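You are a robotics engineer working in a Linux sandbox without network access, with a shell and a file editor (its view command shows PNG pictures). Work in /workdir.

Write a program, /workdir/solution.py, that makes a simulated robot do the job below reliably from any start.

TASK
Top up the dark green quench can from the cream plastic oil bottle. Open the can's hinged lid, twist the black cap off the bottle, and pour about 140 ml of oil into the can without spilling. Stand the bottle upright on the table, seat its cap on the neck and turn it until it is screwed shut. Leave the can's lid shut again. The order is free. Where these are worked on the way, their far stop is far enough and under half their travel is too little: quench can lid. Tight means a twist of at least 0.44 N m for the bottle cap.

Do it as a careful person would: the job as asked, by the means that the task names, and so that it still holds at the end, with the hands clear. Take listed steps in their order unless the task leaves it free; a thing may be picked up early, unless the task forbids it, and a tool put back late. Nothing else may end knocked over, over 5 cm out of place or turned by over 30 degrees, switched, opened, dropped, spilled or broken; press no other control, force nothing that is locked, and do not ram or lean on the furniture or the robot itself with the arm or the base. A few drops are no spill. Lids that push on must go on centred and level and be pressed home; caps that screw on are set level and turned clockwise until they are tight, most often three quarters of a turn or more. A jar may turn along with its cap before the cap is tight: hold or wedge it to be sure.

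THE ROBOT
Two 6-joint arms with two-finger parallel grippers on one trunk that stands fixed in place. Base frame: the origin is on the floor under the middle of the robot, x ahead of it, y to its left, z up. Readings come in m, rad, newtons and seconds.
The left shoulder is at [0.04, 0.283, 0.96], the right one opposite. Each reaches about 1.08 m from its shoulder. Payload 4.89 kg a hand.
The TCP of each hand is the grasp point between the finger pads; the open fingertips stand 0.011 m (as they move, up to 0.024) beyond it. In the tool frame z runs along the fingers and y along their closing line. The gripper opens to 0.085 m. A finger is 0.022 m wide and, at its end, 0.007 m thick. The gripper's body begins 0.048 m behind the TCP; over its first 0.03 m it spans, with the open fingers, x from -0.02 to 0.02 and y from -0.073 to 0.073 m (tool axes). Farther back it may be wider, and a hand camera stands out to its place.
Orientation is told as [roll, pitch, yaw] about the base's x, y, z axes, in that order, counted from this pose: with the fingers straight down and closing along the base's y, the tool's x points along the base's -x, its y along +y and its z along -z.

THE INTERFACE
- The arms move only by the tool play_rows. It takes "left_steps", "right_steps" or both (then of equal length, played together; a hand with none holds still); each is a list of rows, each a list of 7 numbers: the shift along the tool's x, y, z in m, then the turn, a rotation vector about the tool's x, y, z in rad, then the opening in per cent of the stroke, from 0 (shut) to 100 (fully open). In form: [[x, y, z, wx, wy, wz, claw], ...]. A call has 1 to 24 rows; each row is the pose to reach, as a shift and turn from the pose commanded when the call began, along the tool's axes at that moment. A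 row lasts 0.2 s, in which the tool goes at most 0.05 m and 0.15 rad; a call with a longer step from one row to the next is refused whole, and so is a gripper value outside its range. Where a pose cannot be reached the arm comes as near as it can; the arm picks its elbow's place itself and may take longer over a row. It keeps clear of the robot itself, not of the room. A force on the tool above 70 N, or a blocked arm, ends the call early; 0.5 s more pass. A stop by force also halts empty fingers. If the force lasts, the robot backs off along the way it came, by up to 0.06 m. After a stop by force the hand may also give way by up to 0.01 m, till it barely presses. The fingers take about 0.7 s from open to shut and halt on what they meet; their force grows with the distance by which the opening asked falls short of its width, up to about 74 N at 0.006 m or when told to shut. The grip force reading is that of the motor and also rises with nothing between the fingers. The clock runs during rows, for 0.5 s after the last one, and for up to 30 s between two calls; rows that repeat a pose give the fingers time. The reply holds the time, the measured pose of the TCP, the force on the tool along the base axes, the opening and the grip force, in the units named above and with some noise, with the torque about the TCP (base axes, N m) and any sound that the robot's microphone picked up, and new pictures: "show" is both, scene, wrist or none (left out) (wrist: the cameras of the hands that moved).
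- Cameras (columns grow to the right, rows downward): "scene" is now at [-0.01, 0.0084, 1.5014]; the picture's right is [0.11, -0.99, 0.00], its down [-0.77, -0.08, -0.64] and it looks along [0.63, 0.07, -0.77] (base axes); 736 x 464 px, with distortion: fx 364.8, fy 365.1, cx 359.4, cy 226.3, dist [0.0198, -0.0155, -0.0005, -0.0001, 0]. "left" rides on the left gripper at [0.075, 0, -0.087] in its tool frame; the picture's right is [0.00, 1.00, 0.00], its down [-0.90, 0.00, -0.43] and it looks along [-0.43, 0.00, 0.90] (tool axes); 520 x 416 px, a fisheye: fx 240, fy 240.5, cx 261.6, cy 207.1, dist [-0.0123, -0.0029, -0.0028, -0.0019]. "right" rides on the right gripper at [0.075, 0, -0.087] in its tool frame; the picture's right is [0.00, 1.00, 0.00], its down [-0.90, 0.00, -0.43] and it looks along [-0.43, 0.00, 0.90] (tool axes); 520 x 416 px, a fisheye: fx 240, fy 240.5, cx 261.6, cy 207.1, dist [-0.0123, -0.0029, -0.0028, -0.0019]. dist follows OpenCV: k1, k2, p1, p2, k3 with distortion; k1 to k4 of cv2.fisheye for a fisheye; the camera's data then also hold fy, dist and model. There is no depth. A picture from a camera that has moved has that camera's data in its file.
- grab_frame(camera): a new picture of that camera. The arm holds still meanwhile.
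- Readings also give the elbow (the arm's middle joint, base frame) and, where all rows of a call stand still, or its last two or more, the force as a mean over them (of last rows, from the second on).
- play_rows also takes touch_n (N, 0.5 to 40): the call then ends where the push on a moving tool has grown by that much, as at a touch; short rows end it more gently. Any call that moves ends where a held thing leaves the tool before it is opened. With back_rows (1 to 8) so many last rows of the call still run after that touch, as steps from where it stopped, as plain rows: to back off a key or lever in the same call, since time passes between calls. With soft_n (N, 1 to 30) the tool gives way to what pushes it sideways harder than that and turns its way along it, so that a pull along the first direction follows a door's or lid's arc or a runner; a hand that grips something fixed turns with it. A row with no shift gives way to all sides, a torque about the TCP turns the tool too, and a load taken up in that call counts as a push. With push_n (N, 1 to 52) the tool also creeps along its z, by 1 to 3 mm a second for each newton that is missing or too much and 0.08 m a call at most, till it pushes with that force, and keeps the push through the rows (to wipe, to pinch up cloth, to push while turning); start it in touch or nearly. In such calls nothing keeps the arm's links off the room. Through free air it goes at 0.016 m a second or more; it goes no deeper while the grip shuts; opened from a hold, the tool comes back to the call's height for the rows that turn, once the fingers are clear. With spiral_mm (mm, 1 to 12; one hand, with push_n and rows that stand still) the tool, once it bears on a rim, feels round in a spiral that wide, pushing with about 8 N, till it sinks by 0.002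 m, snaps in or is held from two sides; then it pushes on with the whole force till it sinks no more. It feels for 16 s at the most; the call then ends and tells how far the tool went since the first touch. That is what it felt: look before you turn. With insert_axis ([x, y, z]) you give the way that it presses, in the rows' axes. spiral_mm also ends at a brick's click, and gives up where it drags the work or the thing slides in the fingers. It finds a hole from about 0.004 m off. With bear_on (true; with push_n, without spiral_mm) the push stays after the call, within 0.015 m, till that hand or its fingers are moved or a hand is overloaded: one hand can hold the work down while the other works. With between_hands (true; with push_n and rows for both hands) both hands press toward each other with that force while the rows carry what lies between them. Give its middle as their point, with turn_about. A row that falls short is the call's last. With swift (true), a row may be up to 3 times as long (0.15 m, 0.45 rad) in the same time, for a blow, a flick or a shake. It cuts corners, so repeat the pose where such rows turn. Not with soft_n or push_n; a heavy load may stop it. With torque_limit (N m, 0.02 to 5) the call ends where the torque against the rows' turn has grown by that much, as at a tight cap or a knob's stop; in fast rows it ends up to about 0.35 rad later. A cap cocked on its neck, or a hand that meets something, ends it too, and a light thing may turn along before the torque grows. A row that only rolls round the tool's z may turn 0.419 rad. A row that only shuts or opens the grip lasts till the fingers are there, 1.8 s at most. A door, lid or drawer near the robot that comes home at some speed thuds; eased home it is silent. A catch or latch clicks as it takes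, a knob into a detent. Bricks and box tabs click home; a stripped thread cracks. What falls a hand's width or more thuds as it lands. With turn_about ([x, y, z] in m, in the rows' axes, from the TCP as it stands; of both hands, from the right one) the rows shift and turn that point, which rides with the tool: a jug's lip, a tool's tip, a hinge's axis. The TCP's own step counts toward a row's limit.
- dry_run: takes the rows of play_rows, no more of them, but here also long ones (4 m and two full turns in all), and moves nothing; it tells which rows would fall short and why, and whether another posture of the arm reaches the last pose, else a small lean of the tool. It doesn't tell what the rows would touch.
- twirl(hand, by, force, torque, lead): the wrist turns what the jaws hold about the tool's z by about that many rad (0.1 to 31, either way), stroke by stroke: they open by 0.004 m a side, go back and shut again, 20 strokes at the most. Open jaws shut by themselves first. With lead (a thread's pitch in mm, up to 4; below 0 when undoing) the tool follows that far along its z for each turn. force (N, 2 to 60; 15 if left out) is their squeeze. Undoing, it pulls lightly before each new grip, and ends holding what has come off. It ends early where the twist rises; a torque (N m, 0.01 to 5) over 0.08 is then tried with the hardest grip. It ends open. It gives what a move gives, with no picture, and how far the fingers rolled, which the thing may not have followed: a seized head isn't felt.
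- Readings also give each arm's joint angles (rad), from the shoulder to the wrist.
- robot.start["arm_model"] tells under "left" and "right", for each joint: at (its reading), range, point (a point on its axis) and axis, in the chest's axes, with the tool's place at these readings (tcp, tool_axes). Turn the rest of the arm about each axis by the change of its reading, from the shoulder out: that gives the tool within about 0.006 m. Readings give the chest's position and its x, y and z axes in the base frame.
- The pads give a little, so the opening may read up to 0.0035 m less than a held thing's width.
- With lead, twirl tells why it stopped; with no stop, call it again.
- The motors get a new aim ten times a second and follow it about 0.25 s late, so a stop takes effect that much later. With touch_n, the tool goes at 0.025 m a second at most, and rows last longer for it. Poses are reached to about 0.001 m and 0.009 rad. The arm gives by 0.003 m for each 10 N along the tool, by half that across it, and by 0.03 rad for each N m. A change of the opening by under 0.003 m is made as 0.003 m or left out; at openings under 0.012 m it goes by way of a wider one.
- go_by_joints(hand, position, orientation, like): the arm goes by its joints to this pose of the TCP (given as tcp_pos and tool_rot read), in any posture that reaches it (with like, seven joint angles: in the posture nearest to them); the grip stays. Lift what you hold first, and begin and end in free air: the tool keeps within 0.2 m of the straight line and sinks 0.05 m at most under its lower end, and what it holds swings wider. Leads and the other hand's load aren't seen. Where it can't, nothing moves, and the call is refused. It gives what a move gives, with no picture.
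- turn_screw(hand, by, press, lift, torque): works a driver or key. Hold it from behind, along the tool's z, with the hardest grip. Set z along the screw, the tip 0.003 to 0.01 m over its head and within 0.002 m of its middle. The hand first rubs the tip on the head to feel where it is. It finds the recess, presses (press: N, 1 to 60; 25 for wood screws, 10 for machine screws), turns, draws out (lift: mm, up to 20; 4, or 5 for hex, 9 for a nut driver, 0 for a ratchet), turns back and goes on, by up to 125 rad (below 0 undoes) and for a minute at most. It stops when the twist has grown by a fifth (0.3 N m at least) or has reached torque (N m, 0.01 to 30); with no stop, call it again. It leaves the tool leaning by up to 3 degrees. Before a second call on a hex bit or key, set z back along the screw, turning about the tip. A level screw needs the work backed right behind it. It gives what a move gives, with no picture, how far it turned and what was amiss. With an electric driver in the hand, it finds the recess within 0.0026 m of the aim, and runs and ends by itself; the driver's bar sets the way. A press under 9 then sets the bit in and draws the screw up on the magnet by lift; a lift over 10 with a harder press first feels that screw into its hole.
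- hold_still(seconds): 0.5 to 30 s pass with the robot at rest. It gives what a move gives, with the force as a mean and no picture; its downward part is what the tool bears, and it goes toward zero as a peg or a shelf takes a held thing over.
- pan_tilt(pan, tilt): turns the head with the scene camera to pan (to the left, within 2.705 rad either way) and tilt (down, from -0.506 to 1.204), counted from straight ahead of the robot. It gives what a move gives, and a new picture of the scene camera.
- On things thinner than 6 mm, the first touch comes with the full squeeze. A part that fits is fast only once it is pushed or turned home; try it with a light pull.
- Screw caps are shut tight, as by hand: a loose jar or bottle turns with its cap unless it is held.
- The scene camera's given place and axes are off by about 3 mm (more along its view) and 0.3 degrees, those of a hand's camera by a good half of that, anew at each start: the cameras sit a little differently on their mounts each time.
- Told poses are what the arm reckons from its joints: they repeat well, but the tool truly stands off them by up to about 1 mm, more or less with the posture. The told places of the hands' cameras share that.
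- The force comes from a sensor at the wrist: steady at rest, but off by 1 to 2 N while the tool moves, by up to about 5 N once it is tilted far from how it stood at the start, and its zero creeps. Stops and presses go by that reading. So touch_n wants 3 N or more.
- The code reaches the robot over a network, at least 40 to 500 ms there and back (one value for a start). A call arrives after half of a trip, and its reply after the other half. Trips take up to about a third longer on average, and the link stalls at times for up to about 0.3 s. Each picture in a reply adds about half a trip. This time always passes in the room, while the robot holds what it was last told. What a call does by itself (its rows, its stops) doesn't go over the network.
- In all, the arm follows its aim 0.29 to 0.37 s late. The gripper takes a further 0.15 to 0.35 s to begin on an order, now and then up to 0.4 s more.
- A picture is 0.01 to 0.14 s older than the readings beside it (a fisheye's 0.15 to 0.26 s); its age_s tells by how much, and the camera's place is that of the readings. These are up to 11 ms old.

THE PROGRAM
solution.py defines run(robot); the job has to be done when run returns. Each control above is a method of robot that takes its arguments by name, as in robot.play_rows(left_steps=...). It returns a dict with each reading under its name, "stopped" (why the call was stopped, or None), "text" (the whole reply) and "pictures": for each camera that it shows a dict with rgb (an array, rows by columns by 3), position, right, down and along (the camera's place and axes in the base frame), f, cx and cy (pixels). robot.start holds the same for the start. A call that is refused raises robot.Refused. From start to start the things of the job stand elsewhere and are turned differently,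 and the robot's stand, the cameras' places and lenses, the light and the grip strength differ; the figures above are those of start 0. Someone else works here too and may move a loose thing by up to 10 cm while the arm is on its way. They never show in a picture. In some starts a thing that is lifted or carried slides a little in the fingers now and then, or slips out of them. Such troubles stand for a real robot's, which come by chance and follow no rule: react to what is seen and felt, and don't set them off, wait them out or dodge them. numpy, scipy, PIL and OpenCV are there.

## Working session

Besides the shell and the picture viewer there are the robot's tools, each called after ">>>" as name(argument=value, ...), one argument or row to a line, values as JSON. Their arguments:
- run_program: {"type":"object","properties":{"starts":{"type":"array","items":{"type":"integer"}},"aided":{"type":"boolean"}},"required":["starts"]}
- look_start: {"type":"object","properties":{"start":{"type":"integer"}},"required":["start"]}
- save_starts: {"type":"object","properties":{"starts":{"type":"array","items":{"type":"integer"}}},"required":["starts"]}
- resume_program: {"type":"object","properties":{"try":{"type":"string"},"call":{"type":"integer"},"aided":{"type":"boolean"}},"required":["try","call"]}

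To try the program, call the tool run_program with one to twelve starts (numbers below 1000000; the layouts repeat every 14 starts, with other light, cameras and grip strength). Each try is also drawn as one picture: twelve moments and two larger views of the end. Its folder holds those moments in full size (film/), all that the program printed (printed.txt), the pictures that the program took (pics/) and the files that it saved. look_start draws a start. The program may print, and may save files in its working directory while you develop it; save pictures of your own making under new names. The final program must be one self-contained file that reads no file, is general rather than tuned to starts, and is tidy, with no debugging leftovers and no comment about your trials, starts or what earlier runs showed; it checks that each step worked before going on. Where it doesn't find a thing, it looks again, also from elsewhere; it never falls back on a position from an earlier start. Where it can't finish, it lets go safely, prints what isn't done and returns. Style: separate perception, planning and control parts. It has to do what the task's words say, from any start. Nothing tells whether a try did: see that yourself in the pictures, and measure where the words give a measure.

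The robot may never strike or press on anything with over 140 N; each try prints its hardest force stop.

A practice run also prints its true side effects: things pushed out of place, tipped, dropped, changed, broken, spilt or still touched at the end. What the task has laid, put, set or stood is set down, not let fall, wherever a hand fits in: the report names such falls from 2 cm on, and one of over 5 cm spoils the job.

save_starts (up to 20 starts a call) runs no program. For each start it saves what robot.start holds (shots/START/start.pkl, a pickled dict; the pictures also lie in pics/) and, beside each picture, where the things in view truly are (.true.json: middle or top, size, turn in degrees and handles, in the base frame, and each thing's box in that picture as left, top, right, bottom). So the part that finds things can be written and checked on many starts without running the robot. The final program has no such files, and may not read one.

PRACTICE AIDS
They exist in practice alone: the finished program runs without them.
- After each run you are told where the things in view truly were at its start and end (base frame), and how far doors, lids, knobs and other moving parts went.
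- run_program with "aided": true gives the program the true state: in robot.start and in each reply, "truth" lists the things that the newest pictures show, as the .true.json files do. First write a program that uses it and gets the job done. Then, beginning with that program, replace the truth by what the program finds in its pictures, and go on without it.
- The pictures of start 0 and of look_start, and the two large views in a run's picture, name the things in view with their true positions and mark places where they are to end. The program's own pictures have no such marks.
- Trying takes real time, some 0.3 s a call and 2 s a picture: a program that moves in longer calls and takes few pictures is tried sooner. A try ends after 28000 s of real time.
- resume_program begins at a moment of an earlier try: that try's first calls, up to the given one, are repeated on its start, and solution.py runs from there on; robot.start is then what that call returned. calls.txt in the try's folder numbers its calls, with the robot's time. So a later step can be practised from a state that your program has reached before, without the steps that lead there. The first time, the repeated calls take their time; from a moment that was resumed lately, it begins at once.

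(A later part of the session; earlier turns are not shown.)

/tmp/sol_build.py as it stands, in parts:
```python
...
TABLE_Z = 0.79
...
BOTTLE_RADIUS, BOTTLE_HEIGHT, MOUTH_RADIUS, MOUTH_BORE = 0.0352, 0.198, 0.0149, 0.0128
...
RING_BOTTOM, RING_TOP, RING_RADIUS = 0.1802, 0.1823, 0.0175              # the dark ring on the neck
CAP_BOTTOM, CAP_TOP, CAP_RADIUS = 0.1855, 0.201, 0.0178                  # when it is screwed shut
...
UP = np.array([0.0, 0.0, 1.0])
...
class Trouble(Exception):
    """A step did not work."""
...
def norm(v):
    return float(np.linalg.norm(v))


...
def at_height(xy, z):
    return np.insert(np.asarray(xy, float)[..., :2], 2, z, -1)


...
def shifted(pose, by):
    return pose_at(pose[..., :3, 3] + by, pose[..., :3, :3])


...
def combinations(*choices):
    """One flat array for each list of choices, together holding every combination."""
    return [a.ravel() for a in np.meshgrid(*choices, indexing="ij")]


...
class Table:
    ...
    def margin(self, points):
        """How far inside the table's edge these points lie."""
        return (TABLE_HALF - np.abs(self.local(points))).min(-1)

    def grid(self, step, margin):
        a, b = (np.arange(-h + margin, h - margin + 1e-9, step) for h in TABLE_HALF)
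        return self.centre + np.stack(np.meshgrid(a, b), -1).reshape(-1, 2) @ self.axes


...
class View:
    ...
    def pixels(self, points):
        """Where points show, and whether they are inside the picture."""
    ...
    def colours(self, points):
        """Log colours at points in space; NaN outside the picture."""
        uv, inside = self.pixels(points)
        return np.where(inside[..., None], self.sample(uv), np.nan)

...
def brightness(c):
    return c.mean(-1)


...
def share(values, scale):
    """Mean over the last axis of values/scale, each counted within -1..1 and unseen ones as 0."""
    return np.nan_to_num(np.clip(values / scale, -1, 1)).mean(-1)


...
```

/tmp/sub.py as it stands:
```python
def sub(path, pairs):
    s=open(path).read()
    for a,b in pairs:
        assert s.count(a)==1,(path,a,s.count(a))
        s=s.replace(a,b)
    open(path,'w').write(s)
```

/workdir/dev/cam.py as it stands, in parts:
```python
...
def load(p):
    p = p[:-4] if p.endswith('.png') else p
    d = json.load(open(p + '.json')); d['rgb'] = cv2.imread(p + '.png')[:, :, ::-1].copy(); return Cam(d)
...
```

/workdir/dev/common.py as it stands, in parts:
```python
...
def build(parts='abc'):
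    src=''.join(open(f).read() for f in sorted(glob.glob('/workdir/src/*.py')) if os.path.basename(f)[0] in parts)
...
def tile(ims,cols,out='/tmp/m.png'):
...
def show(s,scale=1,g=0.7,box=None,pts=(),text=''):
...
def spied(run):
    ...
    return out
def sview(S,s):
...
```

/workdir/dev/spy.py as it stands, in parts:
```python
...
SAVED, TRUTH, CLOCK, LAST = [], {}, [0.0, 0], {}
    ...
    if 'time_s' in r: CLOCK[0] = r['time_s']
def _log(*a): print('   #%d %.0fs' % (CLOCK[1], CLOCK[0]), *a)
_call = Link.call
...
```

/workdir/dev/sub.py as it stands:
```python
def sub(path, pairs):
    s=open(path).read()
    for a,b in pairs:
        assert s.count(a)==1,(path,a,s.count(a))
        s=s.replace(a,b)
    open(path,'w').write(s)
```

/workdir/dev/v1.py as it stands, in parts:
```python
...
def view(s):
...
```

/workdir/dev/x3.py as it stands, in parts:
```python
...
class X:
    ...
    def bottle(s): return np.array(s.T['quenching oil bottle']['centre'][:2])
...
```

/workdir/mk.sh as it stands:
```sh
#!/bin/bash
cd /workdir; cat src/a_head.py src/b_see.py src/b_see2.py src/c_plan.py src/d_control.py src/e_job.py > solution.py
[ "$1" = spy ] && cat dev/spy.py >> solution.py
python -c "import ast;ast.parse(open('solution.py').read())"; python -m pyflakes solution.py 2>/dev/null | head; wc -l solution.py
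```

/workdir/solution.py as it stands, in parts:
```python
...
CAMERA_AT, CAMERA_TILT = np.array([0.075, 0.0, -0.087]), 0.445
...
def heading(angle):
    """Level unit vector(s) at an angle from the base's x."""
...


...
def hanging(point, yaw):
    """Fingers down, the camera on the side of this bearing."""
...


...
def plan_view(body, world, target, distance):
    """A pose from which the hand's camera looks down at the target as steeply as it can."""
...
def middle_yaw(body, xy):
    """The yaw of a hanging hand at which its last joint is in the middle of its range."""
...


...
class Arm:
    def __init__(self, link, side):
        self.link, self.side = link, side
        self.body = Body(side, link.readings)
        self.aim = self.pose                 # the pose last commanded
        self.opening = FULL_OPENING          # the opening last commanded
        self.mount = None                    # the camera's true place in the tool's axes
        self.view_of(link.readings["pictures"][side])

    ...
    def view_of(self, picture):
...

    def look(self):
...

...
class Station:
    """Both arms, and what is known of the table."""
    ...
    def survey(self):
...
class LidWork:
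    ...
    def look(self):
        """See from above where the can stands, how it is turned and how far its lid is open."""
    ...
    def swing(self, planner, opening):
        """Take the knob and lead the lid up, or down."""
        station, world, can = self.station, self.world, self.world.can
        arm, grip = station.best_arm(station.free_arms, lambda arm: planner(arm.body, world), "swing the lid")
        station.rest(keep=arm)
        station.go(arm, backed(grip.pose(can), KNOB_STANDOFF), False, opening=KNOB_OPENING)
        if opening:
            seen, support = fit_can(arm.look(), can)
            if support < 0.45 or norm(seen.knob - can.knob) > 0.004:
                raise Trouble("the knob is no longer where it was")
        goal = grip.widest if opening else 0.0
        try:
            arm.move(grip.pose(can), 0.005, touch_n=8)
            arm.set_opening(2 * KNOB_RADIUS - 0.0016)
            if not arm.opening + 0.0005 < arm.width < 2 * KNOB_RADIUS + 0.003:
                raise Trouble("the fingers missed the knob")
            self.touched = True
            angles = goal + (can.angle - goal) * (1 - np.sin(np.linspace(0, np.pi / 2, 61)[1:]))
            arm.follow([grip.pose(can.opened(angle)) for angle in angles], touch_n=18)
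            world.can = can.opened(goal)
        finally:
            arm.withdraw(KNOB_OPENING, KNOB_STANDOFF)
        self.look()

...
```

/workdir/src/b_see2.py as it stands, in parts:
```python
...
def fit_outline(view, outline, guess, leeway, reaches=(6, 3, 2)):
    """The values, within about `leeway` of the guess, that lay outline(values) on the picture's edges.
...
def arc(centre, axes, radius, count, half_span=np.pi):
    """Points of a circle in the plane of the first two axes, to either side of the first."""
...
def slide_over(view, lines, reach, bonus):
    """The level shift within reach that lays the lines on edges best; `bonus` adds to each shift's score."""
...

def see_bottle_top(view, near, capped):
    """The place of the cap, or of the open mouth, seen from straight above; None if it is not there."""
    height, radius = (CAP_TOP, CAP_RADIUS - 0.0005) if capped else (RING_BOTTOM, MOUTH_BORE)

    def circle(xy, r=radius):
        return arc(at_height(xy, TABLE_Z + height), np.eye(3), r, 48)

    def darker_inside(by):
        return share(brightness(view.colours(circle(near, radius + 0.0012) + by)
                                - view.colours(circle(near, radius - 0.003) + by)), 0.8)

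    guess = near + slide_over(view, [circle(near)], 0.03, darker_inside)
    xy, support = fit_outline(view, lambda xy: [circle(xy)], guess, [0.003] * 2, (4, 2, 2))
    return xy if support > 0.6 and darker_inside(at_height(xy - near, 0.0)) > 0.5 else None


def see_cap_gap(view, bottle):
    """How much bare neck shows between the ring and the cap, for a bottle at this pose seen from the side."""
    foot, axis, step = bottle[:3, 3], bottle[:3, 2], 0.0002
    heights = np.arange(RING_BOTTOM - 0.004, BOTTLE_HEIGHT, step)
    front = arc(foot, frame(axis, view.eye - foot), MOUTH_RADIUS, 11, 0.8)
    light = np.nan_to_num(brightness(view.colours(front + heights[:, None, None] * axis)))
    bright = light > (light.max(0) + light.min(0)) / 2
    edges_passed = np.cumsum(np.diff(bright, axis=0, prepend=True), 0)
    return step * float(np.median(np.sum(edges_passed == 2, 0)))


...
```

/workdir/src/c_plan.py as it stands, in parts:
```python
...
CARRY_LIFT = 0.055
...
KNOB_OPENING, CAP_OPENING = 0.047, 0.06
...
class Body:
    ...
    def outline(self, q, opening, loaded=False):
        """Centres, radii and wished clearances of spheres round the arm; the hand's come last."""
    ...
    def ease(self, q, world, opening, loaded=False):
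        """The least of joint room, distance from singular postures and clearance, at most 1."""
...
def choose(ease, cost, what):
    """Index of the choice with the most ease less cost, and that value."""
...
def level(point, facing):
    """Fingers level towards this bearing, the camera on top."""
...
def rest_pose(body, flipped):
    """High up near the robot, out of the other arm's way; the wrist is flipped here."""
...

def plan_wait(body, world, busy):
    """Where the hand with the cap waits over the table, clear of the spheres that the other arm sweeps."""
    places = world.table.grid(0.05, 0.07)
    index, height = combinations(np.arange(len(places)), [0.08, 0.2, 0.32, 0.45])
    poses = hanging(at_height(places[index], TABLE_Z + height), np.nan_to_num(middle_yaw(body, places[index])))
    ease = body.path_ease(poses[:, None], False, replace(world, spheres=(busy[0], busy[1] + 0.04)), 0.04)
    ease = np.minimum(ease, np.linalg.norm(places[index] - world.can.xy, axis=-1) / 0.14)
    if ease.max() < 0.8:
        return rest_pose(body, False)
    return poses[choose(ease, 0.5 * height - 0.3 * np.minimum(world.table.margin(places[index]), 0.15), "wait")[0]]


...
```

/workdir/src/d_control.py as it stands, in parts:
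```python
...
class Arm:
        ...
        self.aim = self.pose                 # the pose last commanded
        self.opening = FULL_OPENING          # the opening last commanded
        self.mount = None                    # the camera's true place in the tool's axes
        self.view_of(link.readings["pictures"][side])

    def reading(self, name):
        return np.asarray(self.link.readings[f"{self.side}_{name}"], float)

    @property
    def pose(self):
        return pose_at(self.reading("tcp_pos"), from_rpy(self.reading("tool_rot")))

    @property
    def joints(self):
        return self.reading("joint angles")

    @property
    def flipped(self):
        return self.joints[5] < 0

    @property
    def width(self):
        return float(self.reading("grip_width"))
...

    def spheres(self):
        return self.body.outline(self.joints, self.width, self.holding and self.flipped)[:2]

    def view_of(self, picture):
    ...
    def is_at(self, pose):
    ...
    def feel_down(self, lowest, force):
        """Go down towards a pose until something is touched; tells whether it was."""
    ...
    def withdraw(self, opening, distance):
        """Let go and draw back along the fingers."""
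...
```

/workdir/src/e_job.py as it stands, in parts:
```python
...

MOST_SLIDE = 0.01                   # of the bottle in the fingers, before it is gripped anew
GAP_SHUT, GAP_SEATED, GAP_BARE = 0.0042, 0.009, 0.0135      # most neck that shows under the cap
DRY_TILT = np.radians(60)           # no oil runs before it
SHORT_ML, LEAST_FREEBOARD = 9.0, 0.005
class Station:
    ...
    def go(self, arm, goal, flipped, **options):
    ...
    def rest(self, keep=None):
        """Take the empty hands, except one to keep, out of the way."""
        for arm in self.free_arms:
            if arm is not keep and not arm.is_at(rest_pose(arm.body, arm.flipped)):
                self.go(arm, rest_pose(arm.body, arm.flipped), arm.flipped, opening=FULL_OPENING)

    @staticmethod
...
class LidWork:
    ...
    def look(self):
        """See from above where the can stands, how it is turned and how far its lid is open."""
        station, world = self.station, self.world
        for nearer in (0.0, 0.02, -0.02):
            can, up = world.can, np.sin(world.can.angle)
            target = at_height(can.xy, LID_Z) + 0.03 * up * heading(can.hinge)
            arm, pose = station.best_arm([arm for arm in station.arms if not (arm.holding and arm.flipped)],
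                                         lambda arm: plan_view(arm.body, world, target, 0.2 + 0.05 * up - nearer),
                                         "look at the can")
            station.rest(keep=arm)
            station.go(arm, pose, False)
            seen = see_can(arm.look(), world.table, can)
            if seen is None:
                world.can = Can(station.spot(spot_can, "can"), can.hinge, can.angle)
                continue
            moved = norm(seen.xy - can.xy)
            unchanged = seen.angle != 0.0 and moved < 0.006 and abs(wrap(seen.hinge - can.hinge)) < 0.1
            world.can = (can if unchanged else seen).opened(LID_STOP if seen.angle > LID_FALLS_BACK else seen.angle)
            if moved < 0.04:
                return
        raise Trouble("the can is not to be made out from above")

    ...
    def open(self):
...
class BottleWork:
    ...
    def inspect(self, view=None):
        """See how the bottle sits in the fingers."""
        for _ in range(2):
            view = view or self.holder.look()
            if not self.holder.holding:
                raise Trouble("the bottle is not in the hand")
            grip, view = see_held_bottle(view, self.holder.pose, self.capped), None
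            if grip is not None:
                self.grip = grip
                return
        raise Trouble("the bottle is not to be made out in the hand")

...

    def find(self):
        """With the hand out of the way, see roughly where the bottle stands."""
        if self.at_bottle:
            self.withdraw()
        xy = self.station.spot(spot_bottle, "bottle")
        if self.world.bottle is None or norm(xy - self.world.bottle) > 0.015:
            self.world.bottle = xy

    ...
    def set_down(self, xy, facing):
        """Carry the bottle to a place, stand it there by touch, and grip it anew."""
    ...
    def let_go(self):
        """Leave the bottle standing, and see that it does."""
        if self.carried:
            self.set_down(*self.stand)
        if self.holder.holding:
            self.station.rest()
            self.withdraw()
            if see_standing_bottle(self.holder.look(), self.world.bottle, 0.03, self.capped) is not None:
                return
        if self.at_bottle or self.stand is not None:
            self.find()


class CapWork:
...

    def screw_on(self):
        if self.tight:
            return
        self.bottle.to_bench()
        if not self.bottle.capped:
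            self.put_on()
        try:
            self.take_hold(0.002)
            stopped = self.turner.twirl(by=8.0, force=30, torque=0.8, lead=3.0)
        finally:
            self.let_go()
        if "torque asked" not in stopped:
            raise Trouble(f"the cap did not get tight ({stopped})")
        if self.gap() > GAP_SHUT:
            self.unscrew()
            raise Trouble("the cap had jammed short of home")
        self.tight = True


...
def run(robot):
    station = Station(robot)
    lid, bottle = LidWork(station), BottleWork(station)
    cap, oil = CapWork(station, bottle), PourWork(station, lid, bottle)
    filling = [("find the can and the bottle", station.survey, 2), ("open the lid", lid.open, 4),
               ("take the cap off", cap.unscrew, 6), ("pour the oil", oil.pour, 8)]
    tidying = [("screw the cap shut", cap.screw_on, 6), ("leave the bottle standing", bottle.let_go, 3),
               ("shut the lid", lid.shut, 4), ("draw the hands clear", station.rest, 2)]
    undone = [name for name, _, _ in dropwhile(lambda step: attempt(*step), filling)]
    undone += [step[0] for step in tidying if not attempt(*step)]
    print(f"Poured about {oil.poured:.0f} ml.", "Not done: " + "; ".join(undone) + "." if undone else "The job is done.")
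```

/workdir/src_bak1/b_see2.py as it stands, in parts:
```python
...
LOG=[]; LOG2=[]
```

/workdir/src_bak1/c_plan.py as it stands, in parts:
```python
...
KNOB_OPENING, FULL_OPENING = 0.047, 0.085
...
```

View /tmp/m.png

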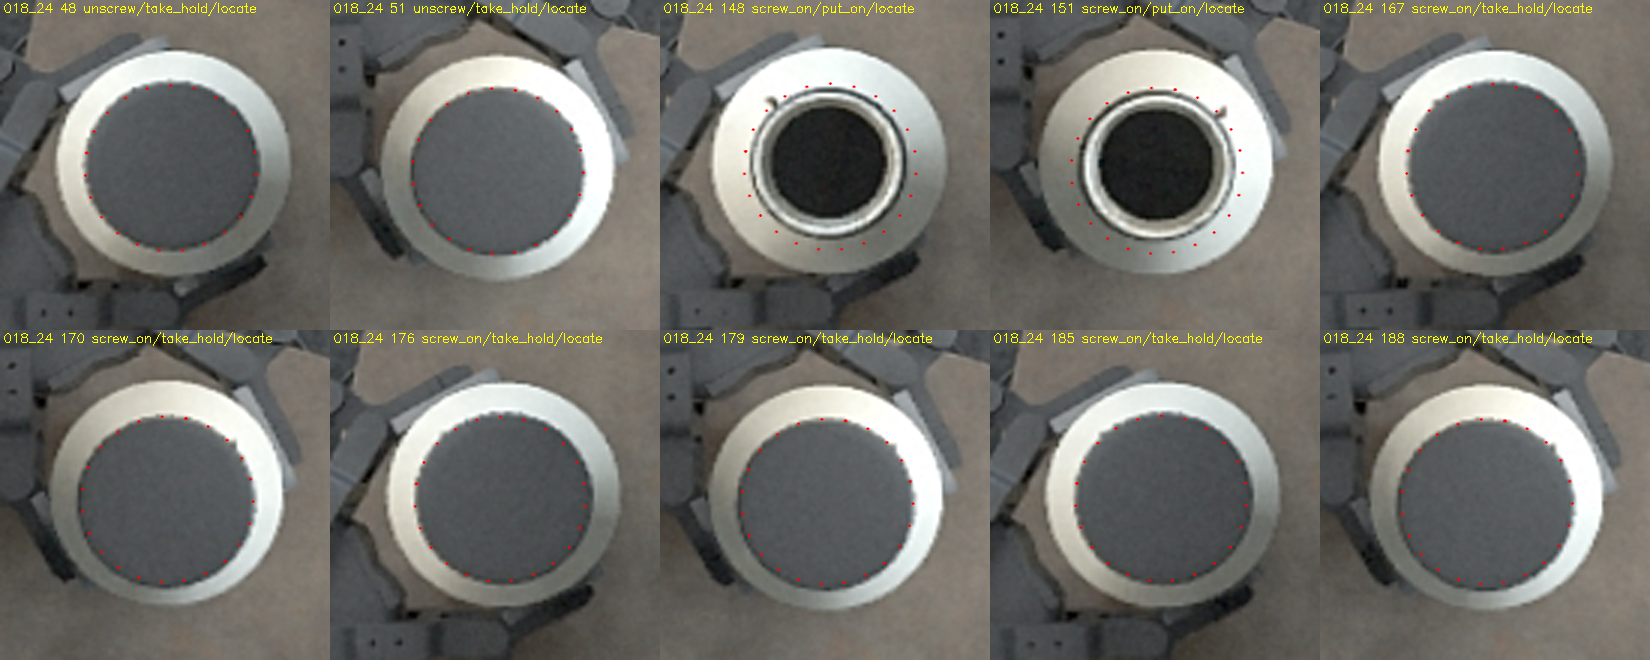

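```bash
cd /workdir && python - <<'EOF'
import sys; sys.path.insert(0,'dev')
from sub import sub
s=open('src/b_see2.py').read()
a=s.index('def see_bottle_top'); b=s.index('def see_cap_gap')
s=s[:a]+'''def see_bottle_top(view, near, capped):
    """The place of the cap, or of the open mouth, seen from straight above; None if it is not there."""
    height, radius = (CAP_TOP, CAP_RADIUS) if capped else (RING_BOTTOM, MOUTH_BORE)

    def circle(xy, r):
        return arc(at_height(xy, TABLE_Z + height), np.eye(3), r, 48)

    def darker_inside(by, r=radius):
        outer, inner = (view.colours(circle(near, r + d) + by) for d in (0.0012, -0.003))
        return share(brightness(outer - inner), 0.5)

    guess = near + slide_over(view, [circle(near, radius)], 0.03, darker_inside)
    found, support = fit_outline(view, lambda v: [circle(v[:2], v[2])], [*guess, radius], [0.003, 0.003, 0.0005],
                                 (4, 2, 2))
    LOG.append((support, darker_inside(at_height(found[:2] - near, 0.0), found[2]), found[2]))
    clear = support > 0.7 and darker_inside(at_height(found[:2] - near, 0.0), found[2]) > 0.4
    return found[:2] if clear and abs(found[2] - radius) < 0.002 else None


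'''+s[b:]
open('src/b_see2.py','w').write(s)
EOF
cat > dev/t_top.py <<'EOF'
import sys; sys.path.insert(0,'/workdir/dev')
from common import *
S=build('abc'); S.LOG=[]
rng=np.random.default_rng(0)
R={True:[],False:[]}
for run in sorted(glob.glob('/workdir/runs/*/spy.pkl')):
  for s in spied(run.split('/')[-2]):
    if 'locate' not in s['label']: continue
    v=sview(S,s); xy=np.array(s['T']['quenching oil bottle']['centre'][:2]); capped=s['width']>.05
    r=S.see_bottle_top(v,xy+rng.normal(size=2)*.003,capped); a=S.LOG[-1]
    w=S.see_bottle_top(v,xy+rng.normal(size=2)*.003,not capped); b=S.LOG[-1]
    R[capped].append((np.nan if r is None else 1000*S.norm(r-xy),*a[:2],1000*a[2],np.nan if w is None else 1000*S.norm(w-xy),*b[:2],1000*b[2]))
np.set_printoptions(precision=2,suppress=True)
for k,v in R.items():
    v=np.array(v); print(k,len(v),'none',np.isnan(v[:,0]).sum(),'wrong accepted',np.isfinite(v[:,4]).sum()); print(np.nanmin(v,0),np.nanmedian(v,0),np.nanmax(v,0),sep='\n')
EOF
python dev/t_top.py 2>&1 | grep -v Warn
```

```text
  v=np.array(v); print(k,len(v),'none',np.isnan(v[:,0]).sum(),'wrong accepted',np.isfinite(v[:,4]).sum()); print(np.nanmin(v,0),np.nanmedian(v,0),np.nanmax(v,0),sep='\n')
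True 62 none 0 wrong accepted 1
[ 0.05  1.    0.88 17.18 39.03  0.21  0.2  10.25]
[ 0.64  1.    0.94 17.44 39.03  0.27  0.33 12.56]
[ 1.57  1.    0.99 17.94 39.03  0.74  0.47 14.55]
False 36 none 0 wrong accepted 0
[ 0.07  1.    1.   12.52   nan  0.42  0.13 15.68]
[ 0.63  1.    1.   12.81   nan  1.    0.25 16.04]
[ 1.37  1.    1.   13.03   nan  1.    0.33 19.6 ]
```

```bash
cd /workdir && python - <<'EOF'
import sys; sys.path.insert(0,'dev')
from sub import sub
sub('src/b_see2.py', [
("""    LOG.append((support, darker_inside(at_height(found[:2] - near, 0.0), found[2]), found[2]))
    clear = support > 0.7 and darker_inside(at_height(found[:2] - near, 0.0), found[2]) > 0.4
    return found[:2] if clear and abs(found[2] - radius) < 0.002 else None
""","""    return found[:2] if support > 0.75 and darker_inside(at_height(found[:2] - near, 0.0), found[2]) > 0.6 else None
"""),
("(CAP_TOP, CAP_RADIUS) if capped else (RING_BOTTOM, MOUTH_BORE)","(CAP_TOP, CAP_RADIUS - 0.0003) if capped else (RING_BOTTOM, MOUTH_BORE)"),
])
sub('src/c_plan.py', [
('''def plan_wait(body, world, busy):
    """Where the hand with the cap waits over the table, clear of the spheres that the other arm sweeps."""
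    places = world.table.grid(0.05, 0.07)
    index, height = combinations(np.arange(len(places)), [0.08, 0.2, 0.32, 0.45])
''','''def plan_hover(body, world, busy, heights):
    """A pose low over the table for the hand with the cap, clear of the spheres that the other arm takes up."""
    places = world.table.grid(0.05, 0.07)
    index, height = combinations(np.arange(len(places)), heights)
'''),
('''    if ease.max() < 0.8:
        return rest_pose(body, False)
    return poses[choose(ease, 0.5 * height - 0.3 * np.minimum(world.table.margin(places[index]), 0.15), "wait")[0]]
''','''    cost = 0.5 * height - 0.3 * np.minimum(world.table.margin(places[index]), 0.15)
    return poses[choose(ease - 0.5, cost, "hold the cap over the table")[0]]


def plan_wait(body, world, busy):
    """Where the hand with the cap waits while the other one pours."""
    with suppress(Trouble):
        return plan_hover(body, world, busy, [0.08, 0.2, 0.32, 0.45])
    return rest_pose(body, False)
'''),
])
sub('src/d_control.py', [
('''    def spheres(self):
        return self.body.outline(self.joints, self.width, self.holding and self.flipped)[:2]
''','''    @property
    def has_bottle(self):
        return self.holding and self.flipped

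    def spheres(self):
        return self.body.outline(self.joints, self.width, self.has_bottle)[:2]
'''),
])
sub('src/e_job.py', [
('''MOST_SLIDE = 0.01                   # of the bottle in the fingers, before it is gripped anew
''','''MOST_SLIDE = 0.01                   # of the bottle in the fingers, before it is gripped anew
LEAST_BODY_WIDTH = 0.064            # a narrower grip is on the bottle's shoulder or neck
'''),
('''        """Take the empty hands, except one to keep, out of the way."""
        for arm in self.free_arms:
            if arm is not keep and not arm.is_at(rest_pose(arm.body, arm.flipped)):
                self.go(arm, rest_pose(arm.body, arm.flipped), arm.flipped, opening=FULL_OPENING)
''','''        """Take the hands out of the way, except one to keep and one that has the bottle."""
        for arm in self.arms:
            home = rest_pose(arm.body, arm.flipped)
            if not (arm is keep or arm.has_bottle or arm.is_at(home)):
                self.go(arm, home, arm.flipped, opening=None if arm.holding else FULL_OPENING)
'''),
("[arm for arm in station.arms if not (arm.holding and arm.flipped)]","[arm for arm in station.arms if not arm.has_bottle]"),
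('''            if not self.holder.holding:
                raise Trouble("the bottle is not in the hand")
''','''            if not self.holder.holding or self.holder.width < LEAST_BODY_WIDTH:
                raise Trouble("the bottle has slipped out of the grip")
'''),
('''    def find(self):
''','''    def free_neck(self):
        """If the bottle has slipped until the fingers caught its neck, have it stand and let go of it."""
        holder = self.holder
        if not holder.has_bottle or holder.width > LEAST_BODY_WIDTH:
            return
        if holder.pose[2, 3] > TABLE_Z + BOTTLE_HEIGHT:
            over = level(at_height(self.stand[0], TABLE_Z + BOTTLE_HEIGHT + CARRY_LIFT), self.stand[1])
            self.station.go(holder, over, True, loaded=True, step=0.025)
            holder.feel_down(shifted(over, -0.1 * UP), 4)
        self.world.bottle = holder.pose[:2, 3]
        self.withdraw()

    def find(self):
'''),
('''        station, world = self.station, self.world
        if self.holder.holding:
            return
        self.find()
''','''        station, world = self.station, self.world
        self.free_neck()
        if self.holder.holding:
            return
        self.find()
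'''),
('''        if self.carried:
            self.set_down(*self.stand)
        if self.holder.holding:
''','''        self.free_neck()
        if self.carried:
            self.set_down(*self.stand)
        if self.holder.holding:
'''),
('''    def screw_on(self):
''','''    def lay_down(self):
        """A cap that did not go back on is laid on the table."""
        turner = self.turner
        if turner.holding:
            over = plan_hover(turner.body, self.world, self.bottle.holder.spheres(), [0.08])
            self.station.go(turner, over, False)
            if not turner.feel_down(shifted(over, -0.08 * UP), 4):
                raise Trouble("the cap did not meet the table")
            turner.withdraw(CAP_OPENING, 0.06)

    def screw_on(self):
'''),
('''               ("shut the lid", lid.shut, 4), ("draw the hands clear", station.rest, 2)]
''','''               ("let go of the cap", cap.lay_down, 2), ("shut the lid", lid.shut, 4),
               ("draw the hands clear", station.rest, 2)]
'''),
])
sub('dev/spy.py', [
("def _log(*a): print('   #%d %.0fs' % (CLOCK[1], CLOCK[0]), *a)", """_print, _file = print, open('log.txt', 'w')
def _log(*a): _print('   #%d %.0fs' % (CLOCK[1], CLOCK[0]), *a, file=_file, flush=True)
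def print(*a): _log(*a); _print('#%d' % CLOCK[1], *a)"""),
])
EOF
./mk.sh spy
```

```text
1866 solution.py
```

>>> run_program(
  starts=[25,28,29,30,31,32,33,34],
  aided=true,
)

```text
start 25: the program ran to its end; ended at 317 s after 165 calls; force stops 0; side effects: none; picture: runs/019_start25/film.png
truly, at the start (base frame, m): quench can lid middle [0.835, -0.259, 0.976], turned to -0.0 degrees (shut 0.0, open 105.0); quenching oil bottle middle [0.724, 0.148, 0.889], turned 157.0 degrees; oil quench can middle [0.837, -0.259, 0.88], turned -94.0 degrees; welding table top [0.823, -0.04, 0.79], turned -90.0 degrees; bottle cap middle [0.724, 0.148, 0.983], turned 157.0 degrees
truly, at the end (base frame, m): quench can lid middle [0.835, -0.259, 0.976], turned to -0.0 degrees (shut 0.0, open 105.0); quenching oil bottle middle [0.72, 0.145, 0.889], turned 158.0 degrees; oil quench can middle [0.837, -0.259, 0.88], turned -94.0 degrees; welding table top [0.823, -0.04, 0.79], turned -90.0 degrees
truly, parts that move: quench can lid turns from 0 (shut) to 105 (open) degrees: -0 at the start, -0 to 94.8 on the way, -0 at the end
#62 Trouble while trying to pour the oil: the left arm did not get there (stopped in row 4 (left hand): the held thing left the tool; the commanded pose is now the measured one).
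#136 Trouble while trying to screw the cap shut: the cap is not in the hand.
#136 Trouble while trying to screw the cap shut: the cap is not in the hand.
#136 Trouble while trying to screw the cap shut: the cap is not in the hand.
#136 Trouble while trying to screw the cap shut: the cap is not in the hand.
#136 Trouble while trying to screw the cap shut: the cap is not in the hand.
#136 Trouble while trying to screw the cap shut: the cap is not in the hand.
#165 Poured about 137 ml. Not done: screw the cap shut.

start 28: the program ran to its end; ended at 526 s after 226 calls; force stops 0; side effects: none; picture: runs/019_start28/film.png
truly, at the start (base frame, m): quench can lid middle [0.589, -0.124, 0.976], turned to -0.0 degrees (shut 0.0, open 105.0); quenching oil bottle middle [0.659, 0.325, 0.889], turned -168.0 degrees; oil quench can middle [0.59, -0.126, 0.88], turned -156.0 degrees; welding table top [0.773, 0.01, 0.79], turned -90.0 degrees; bottle cap middle [0.659, 0.325, 0.983], turned -168.0 degrees
truly, at the end (base frame, m): quench can lid middle [0.589, -0.124, 0.976], turned to -0.0 degrees (shut 0.0, open 105.0); quenching oil bottle middle [0.641, 0.323, 0.889], turned -167.0 degrees; oil quench can middle [0.59, -0.126, 0.88], turned -156.0 degrees; welding table top [0.773, 0.01, 0.79], turned -90.0 degrees; bottle cap middle [0.641, 0.323, 0.983], turned -109.0 degrees
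truly, parts that move: quench can lid turns from 0 (shut) to 105 (open) degrees: -0 at the start, -0 to 105 on the way, -0 at the end
#92 Trouble while trying to pour the oil: the bottle has slid in the fingers.
#226 Poured about 135 ml. The job is done.

start 29: the program ran to its end; ended at 404 s after 203 calls; force stops 0; side effects: none; picture: runs/019_start29/film.png
truly, at the start (base frame, m): quench can lid middle [0.792, -0.243, 0.976], turned to -0.0 degrees (shut 0.0, open 105.0); quenching oil bottle middle [0.67, 0.146, 0.889], turned -51.0 degrees; oil quench can middle [0.792, -0.245, 0.88], turned -170.0 degrees; welding table top [0.823, 0.01, 0.79], turned -90.0 degrees; bottle cap middle [0.67, 0.146, 0.983], turned -51.0 degrees
truly, at the end (base frame, m): quench can lid middle [0.792, -0.243, 0.976], turned to -0.0 degrees (shut 0.0, open 105.0); quenching oil bottle middle [0.661, 0.148, 0.889], turned -63.0 degrees; oil quench can middle [0.792, -0.245, 0.88], turned -170.0 degrees; welding table top [0.823, 0.01, 0.79], turned -90.0 degrees
truly, parts that move: quench can lid turns from 0 (shut) to 105 (open) degrees: -0 at the start, -0 to 105 on the way, -0 at the end
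#203 Poured about 135 ml. The job is done.

start 30: the program ran to its end; ended at 484 s after 223 calls; force stops 0; side effects: none; picture: runs/019_start30/film.png
truly, at the start (base frame, m): quench can lid middle [0.806, -0.159, 0.976], turned to -0.0 degrees (shut 0.0, open 105.0); quenching oil bottle middle [0.786, 0.111, 0.889], turned 83.0 degrees; oil quench can middle [0.804, -0.159, 0.88], turned 70.0 degrees; welding table top [0.822, -0.083, 0.79], turned -45.0 degrees
truly, at the end (base frame, m): quench can lid middle [0.806, -0.16, 0.976], turned to -0.0 degrees (shut 0.0, open 105.0); quenching oil bottle middle [0.711, 0.072, 0.889], turned 114.0 degrees; oil quench can middle [0.804, -0.159, 0.88], turned 69.0 degrees; welding table top [0.822, -0.083, 0.79], turned -45.0 degrees
truly, parts that move: quench can lid turns from 0 (shut) to 105 (open) degrees: -0 at the start, -0 to 105 on the way, -0 at the end
#223 Poured about 135 ml. The job is done.

start 31: the program ran to its end; ended at 414 s after 208 calls; force stops 0; side effects: none; picture: runs/019_start31/film.png
truly, at the start (base frame, m): quench can lid middle [0.805, -0.194, 0.976], turned to -0.0 degrees (shut 0.0, open 105.0); quenching oil bottle middle [0.709, 0.07, 0.889], turned 27.0 degrees; oil quench can middle [0.807, -0.194, 0.88], turned -87.0 degrees; bottle cap middle [0.709, 0.07, 0.983], turned 27.0 degrees
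truly, at the end (base frame, m): quench can lid middle [0.805, -0.194, 0.976], turned to -0.0 degrees (shut 0.0, open 105.0); quenching oil bottle middle [0.696, 0.063, 0.889], turned 25.0 degrees; oil quench can middle [0.807, -0.194, 0.88], turned -87.0 degrees; welding table top [0.723, 0.06, 0.79], turned -90.0 degrees
truly, parts that move: quench can lid turns from 0 (shut) to 105 (open) degrees: -0 at the start, -0 to 94.9 on the way, -0 at the end
#208 Poured about 142 ml. The job is done.

start 32: the program ran to its end; ended at 563 s after 255 calls; force stops 0; side effects: none; picture: runs/019_start32/film.png
truly, at the start (base frame, m): quench can lid middle [0.736, -0.297, 0.976], turned to -0.0 degrees (shut 0.0, open 105.0); quenching oil bottle middle [0.708, -0.113, 0.889], turned 161.0 degrees; oil quench can middle [0.736, -0.295, 0.88], turned 11.0 degrees; welding table top [0.723, 0.01, 0.79], turned -90.0 degrees; bottle cap middle [0.708, -0.113, 0.983], turned 161.0 degrees
truly, at the end (base frame, m): quench can lid middle [0.736, -0.297, 0.976], turned to -0.0 degrees (shut 0.0, open 105.0); quenching oil bottle middle [0.63, -0.076, 0.889], turned -166.0 degrees; oil quench can middle [0.736, -0.295, 0.88], turned 11.0 degrees; welding table top [0.723, 0.01, 0.79], turned -90.0 degrees
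truly, parts that move: quench can lid turns from 0 (shut) to 105 (open) degrees: -0 at the start, -0 to 105 on the way, -0 at the end
#81 The bottle has slid in the fingers; gripping it anew.
#97 The bottle has slid in the fingers; gripping it anew.
#255 Poured about 141 ml. The job is done.

start 33: the program ran to its end; ended at 415 s after 224 calls; force stops 0; side effects: none; picture: runs/019_start33/film.png
truly, at the start (base frame, m): quench can lid middle [0.734, -0.261, 0.976], turned to -0.0 degrees (shut 0.0, open 105.0); quenching oil bottle middle [0.519, 0.108, 0.889], turned 33.0 degrees; oil quench can middle [0.735, -0.263, 0.88], turned -163.0 degrees; welding table top [0.723, 0.01, 0.79], turned -90.0 degrees; bottle cap middle [0.519, 0.108, 0.983], turned 33.0 degrees
truly, at the end (base frame, m): quench can lid middle [0.734, -0.261, 0.976], turned to -0.0 degrees (shut 0.0, open 105.0); quenching oil bottle middle [0.512, 0.109, 0.889], turned 34.0 degrees; oil quench can middle [0.735, -0.263, 0.88], turned -164.0 degrees; welding table top [0.723, 0.01, 0.79], turned -90.0 degrees; bottle cap middle [0.512, 0.109, 0.983], turned 89.0 degrees
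truly, parts that move: quench can lid turns from 0 (shut) to 105 (open) degrees: -0 at the start, -0 to 105 on the way, -0 at the end
#63 The bottle has slid in the fingers; gripping it anew.
#224 Poured about 137 ml. The job is done.

start 34: the program ran to its end; ended at 522 s after 226 calls; force stops 0; side effects: none; picture: runs/019_start34/film.png
truly, at the start (base frame, m): quench can lid middle [0.889, -0.145, 0.976], turned to -0.0 degrees (shut 0.0, open 105.0); quenching oil bottle middle [0.542, 0.04, 0.889], turned -13.0 degrees; oil quench can middle [0.891, -0.146, 0.88], turned -131.0 degrees; welding table top [0.772, -0.04, 0.79], turned -90.0 degrees; bottle cap middle [0.542, 0.04, 0.983], turned -13.0 degrees
truly, at the end (base frame, m): quench can lid middle [0.89, -0.145, 0.976], turned to -0.0 degrees (shut 0.0, open 105.0); quenching oil bottle middle [0.543, 0.04, 0.889], turned -6.0 degrees; oil quench can middle [0.891, -0.146, 0.88], turned -131.0 degrees; welding table top [0.772, -0.04, 0.79], turned -90.0 degrees
truly, parts that move: quench can lid turns from 0 (shut) to 105 (open) degrees: -0 at the start, -0 to 105 on the way, -0 at the end
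#67 The bottle has slid in the fingers; gripping it anew.
#226 Poured about 135 ml. The job is done.
```

```bash
cd /workdir && sed -n 14,30p runs/019_start25/log.txt | cut -c1-220; python - <<'EOF'
import sys; sys.path.insert(0,'dev')
from common import *
L=spied('019_start25')
last=None
for s in L:
    c=s['T'].get('bottle cap')
    if c!=last: print(s['call'],s['side'],s['label'],c); last=c
EOF
sed -n 56,66p runs/019_start25/calls.txt; ls runs/019_start25/film
```

```text
   #49 90s see_bottle_top [ 0.5 -0.2] cap in hand [74.5  0.1 71.4] tilt 0
   #58 128s [twirl] ['fingers rolled: -5.76', 'strokes: 3', 'stopped: it has come off its thread and is still held']
   #60 131s == pour the oil
   #62 138s [play_rows] ['stopped in row 4 (left hand): the held thing left the tool; the commanded pose is now the measured one']
   #62 138s Trouble while trying to pour the oil: the left arm did not get there (stopped in row 4 (left hand): the held thing left the tool; the commanded pose is now the measured one).
   #66 142s see_held_bottle grip [ 0.7 -0.3  1.8] pitch -1.6 err [0.6 1.  0.6]
   #70 148s see_held_bottle grip [ 0.5 -0.4  1.4] pitch -0.9 err [0.3 1.1 0.5]
   #75 157s see_held_bottle grip [ 0.4 -0.2  1.2] pitch -0.6 err [0.3 0.3 0.6]
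   #75 157s see_oil_depth 31.72
   #79 162s see_held_bottle grip [ 0.4 -0.4  1.3] pitch -0.7 err [0.5 0.3 1. ]
   #79 162s see_oil_depth 31.71
   #83 166s see_held_bottle grip [ 0.4 -0.4  1.2] pitch -0.6 err [0.2 0.5 0.7]
   #83 166s see_oil_depth 31.94
   #85 168s plan_tilt_step ml -1 step 2.20
   #86 170s plan_tilt_step ml -0 step 2.20
   #87 172s plan_tilt_step ml -0 step 2.20
   #88 174s plan_tilt_step ml -1 step 2.20
0 left run/run/__init__/__init__ {'name': 'bottle cap', 'centre': [0.724, 0.148, 0.983], 'size': [0.036, 0.036, 0.016], 'yaw': 157.0, 'tilt': 0, 'foot_top_z': [0.975, 0.991]}
43 right take/close/inspect {'name': 'bottle cap', 'centre': [0.724, 0.148, 0.983], 'size': [0.036, 0.036, 0.016], 'yaw': 157.0, 'tilt': 0, 'foot_top_z': [0.975, 0.992]}
46 left unscrew/take_hold/locate {'name': 'bottle cap', 'centre': [0.724, 0.149, 0.983], 'size': [0.036, 0.036, 0.016], 'yaw': 157.0, 'tilt': 0, 'foot_top_z': [0.975, 0.991]}
66 right approach/lift/inspect {'name': 'bottle cap', 'centre': [0.816, 0.268, 0.798], 'size': [0.036, 0.036, 0.016], 'yaw': -177.0, 'tilt': 180, 'foot_top_z': [0.79, 0.806]}
56 102.9 s play_rows
57 104.0 s hold_still
58 128.3 s twirl
59 129.4 s hold_still
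60 131.3 s play_rows
61 136.3 s play_rows
62 138.0 s play_rows
63 139.0 s play_rows
64 141.0 s play_rows
65 142.1 s hold_still
66 142.2 s grab_frame
00_0s.png
01_12s.png
02_29s.png
03_56s.png
04_73s.png
05_89s.png
06_136s.png
07_164s.png
08_194s.png
09_229s.png
10_273s.png
11_317s.png
```

View /workdir/runs/019_start25/film.png

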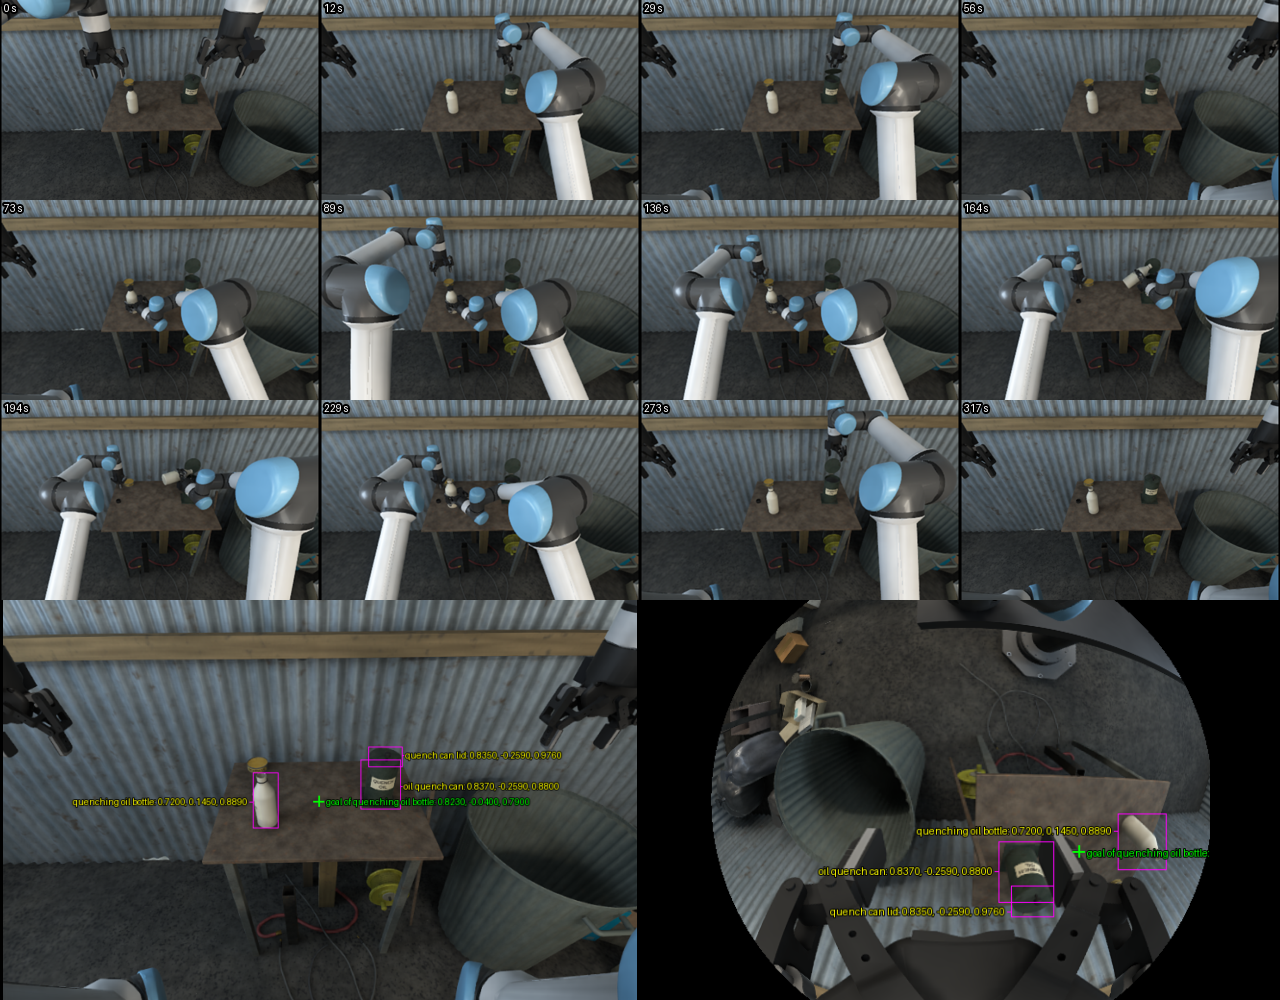

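```bash
cd /workdir && cat > dev/x_capview.py <<'EOF'


def _run(robot):
    st = Station(robot); st.survey()
    arm = st.arms[0]; xy = np.array([0.816, 0.268])
    for d in (0.35, 0.2):
        pose, _ = plan_view(arm.body, st.world, at_height(xy, TABLE_Z), d)
        st.go(arm, pose, False); arm.look()
    for z in (0.06,):
        yaw = middle_yaw(arm.body, xy)
        st.go(arm, hanging(at_height(xy, TABLE_Z + z) - CAMERA_AT[0] * heading(yaw), yaw), False); arm.look()
    print(robot.start['arm_model']['left']['range'])
EOF
./mk.sh spy; python - <<'EOF'
s=open('/workdir/solution.py').read()+open('/workdir/dev/x_capview.py').read()
s=s.replace('self.view_of(link.readings["pictures"][side])','self.look()')
open('/workdir/solution.py','w').write(s)
EOF
```

```text
1866 solution.py
```

>>> resume_program(
  try="runs/019_start25",
  call=165,
  aided=true,
)

```text
start 25: the program crashed; ended at 319 s after 2 calls; force stops 0; side effects: none; picture: runs/020_start25/film.png
truly, at the start (base frame, m): quench can lid middle [0.835, -0.259, 0.976], turned to -0.0 degrees (shut 0.0, open 105.0); quenching oil bottle middle [0.724, 0.148, 0.889], turned 157.0 degrees; oil quench can middle [0.837, -0.259, 0.88], turned -94.0 degrees; welding table top [0.823, -0.04, 0.79], turned -90.0 degrees; bottle cap middle [0.724, 0.148, 0.983], turned 157.0 degrees
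truly, at the end (base frame, m): quench can lid middle [0.835, -0.259, 0.976], turned to -0.0 degrees (shut 0.0, open 105.0); quenching oil bottle middle [0.72, 0.145, 0.889], turned 158.0 degrees; oil quench can middle [0.837, -0.259, 0.88], turned -94.0 degrees; welding table top [0.823, -0.04, 0.79], turned -90.0 degrees
truly, parts that move: quench can lid turns from 0 (shut) to 105 (open) degrees: -0 at the start, -0 to 94.8 on the way, -0 at the end
Traceback (most recent call last):
  File "solution.py", line 1865, in run
    try: _run(robot)
         ~~~~^^^^^^^
  File "solution.py", line 1870, in _run
    st = Station(robot); st.survey()
  File "solution.py", line 1289, in __init__
    self.arms = [Arm(self.link, side) for side in ("left", "right")]
                 ~~~^^^^^^^^^^^^^^^^^
  File "solution.py", line 1114, in __init__
    self.body = Body(side, link.readings)
                ~~~~^^^^^^^^^^^^^^^^^^^^^
  File "solution.py", line 735, in __init__
    model = start["arm_model"][side]
            ~~~~~^^^^^^^^^^^^^
KeyError: 'arm_model'
```

```bash
cd /workdir && python - <<'EOF'
import pickle, json
d=pickle.load(open('shots/25/start.pkl','rb'))
m={s:{'point':[list(map(float,d['arm_model'][s]['point'][0]))],'range':[list(map(float,r)) for r in d['arm_model'][s]['range']]} for s in ('left','right')}
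print(m)
open('dev/resume_head.py','w').write('''

def _resumed(robot):
    robot.start.setdefault('arm_model', %r)
    robot.start['pictures'] = {}
    robot.hold_still(seconds=0.5)
    for side in ('left', 'right'): robot.start['pictures'][side] = robot.grab_frame(camera=side)['pictures'][side]
''' % m)
EOF
sed -i 's/    st = Station(robot); st.survey()/    _resumed(robot); st = Station(robot); st.survey()/' dev/x_capview.py
./mk.sh spy; cat dev/resume_head.py dev/x_capview.py >> solution.py
```

```text
{'left': {'point': [[0.06, 0.42, 0.0]], 'range': [[-2.96706, 2.96706], [-1.65806, 1.95477], [0.0, 0.0], [0.03491, 2.86234], [-1.15192, 4.76475], [-2.96706, 2.96706], [-3.05433, 3.05433]]}, 'right': {'point': [[0.06, -0.42, 0.0]], 'range': [[-2.96706, 2.96706], [-1.65806, 1.95477], [0.0, 0.0], [0.03491, 2.86234], [-1.15192, 4.76475], [-2.96706, 2.96706], [-3.05433, 3.05433]]}}
1866 solution.py
```

>>> resume_program(
  try="runs/019_start25",
  call=165,
  aided=true,
)

```text
start 25: the program ran to its end; ended at 334 s after 14 calls; force stops 0; side effects: none; picture: runs/021_start25/film.png
truly, at the start (base frame, m): quench can lid middle [0.835, -0.259, 0.976], turned to -0.0 degrees (shut 0.0, open 105.0); quenching oil bottle middle [0.724, 0.148, 0.889], turned 157.0 degrees; oil quench can middle [0.837, -0.259, 0.88], turned -94.0 degrees; welding table top [0.823, -0.04, 0.79], turned -90.0 degrees; bottle cap middle [0.724, 0.148, 0.983], turned 157.0 degrees
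truly, at the end (base frame, m): quench can lid middle [0.835, -0.259, 0.976], turned to -0.0 degrees (shut 0.0, open 105.0); quenching oil bottle middle [0.72, 0.145, 0.889], turned 158.0 degrees; oil quench can middle [0.837, -0.259, 0.88], turned -94.0 degrees; welding table top [0.823, -0.04, 0.79], turned -90.0 degrees; bottle cap middle [0.816, 0.268, 0.798], turned -177.0 degrees; beeswax tin middle [1.052, 0.22, 0.801], turned -90.0 degrees
truly, parts that move: quench can lid turns from 0 (shut) to 105 (open) degrees: -0 at the start, -0 to -0 on the way, -0 at the end
#11 [[-2.96706, 2.96706], [-1.65806, 1.95477], [0.0, 0.0], [0.03491, 2.86234], [-1.15192, 4.76475], [-2.96706, 2.96706], [-3.05433, 3.05433]]
```

```bash
cd /workdir && python - <<'EOF'
import sys; sys.path.insert(0,'dev')
from common import *
S=build('abc')
L=[s for s in spied('021_start25') if s['side']=='left'][1:]
ims=[show(s) for s in L]
for s in L:
    uv=sview(S,s).pixels(np.array([.816,.268,.798]))[0]
    ims.append(show(s,4,box=(*uv,52)))
tile(ims,3)
EOF
```

```text
(no output)
```

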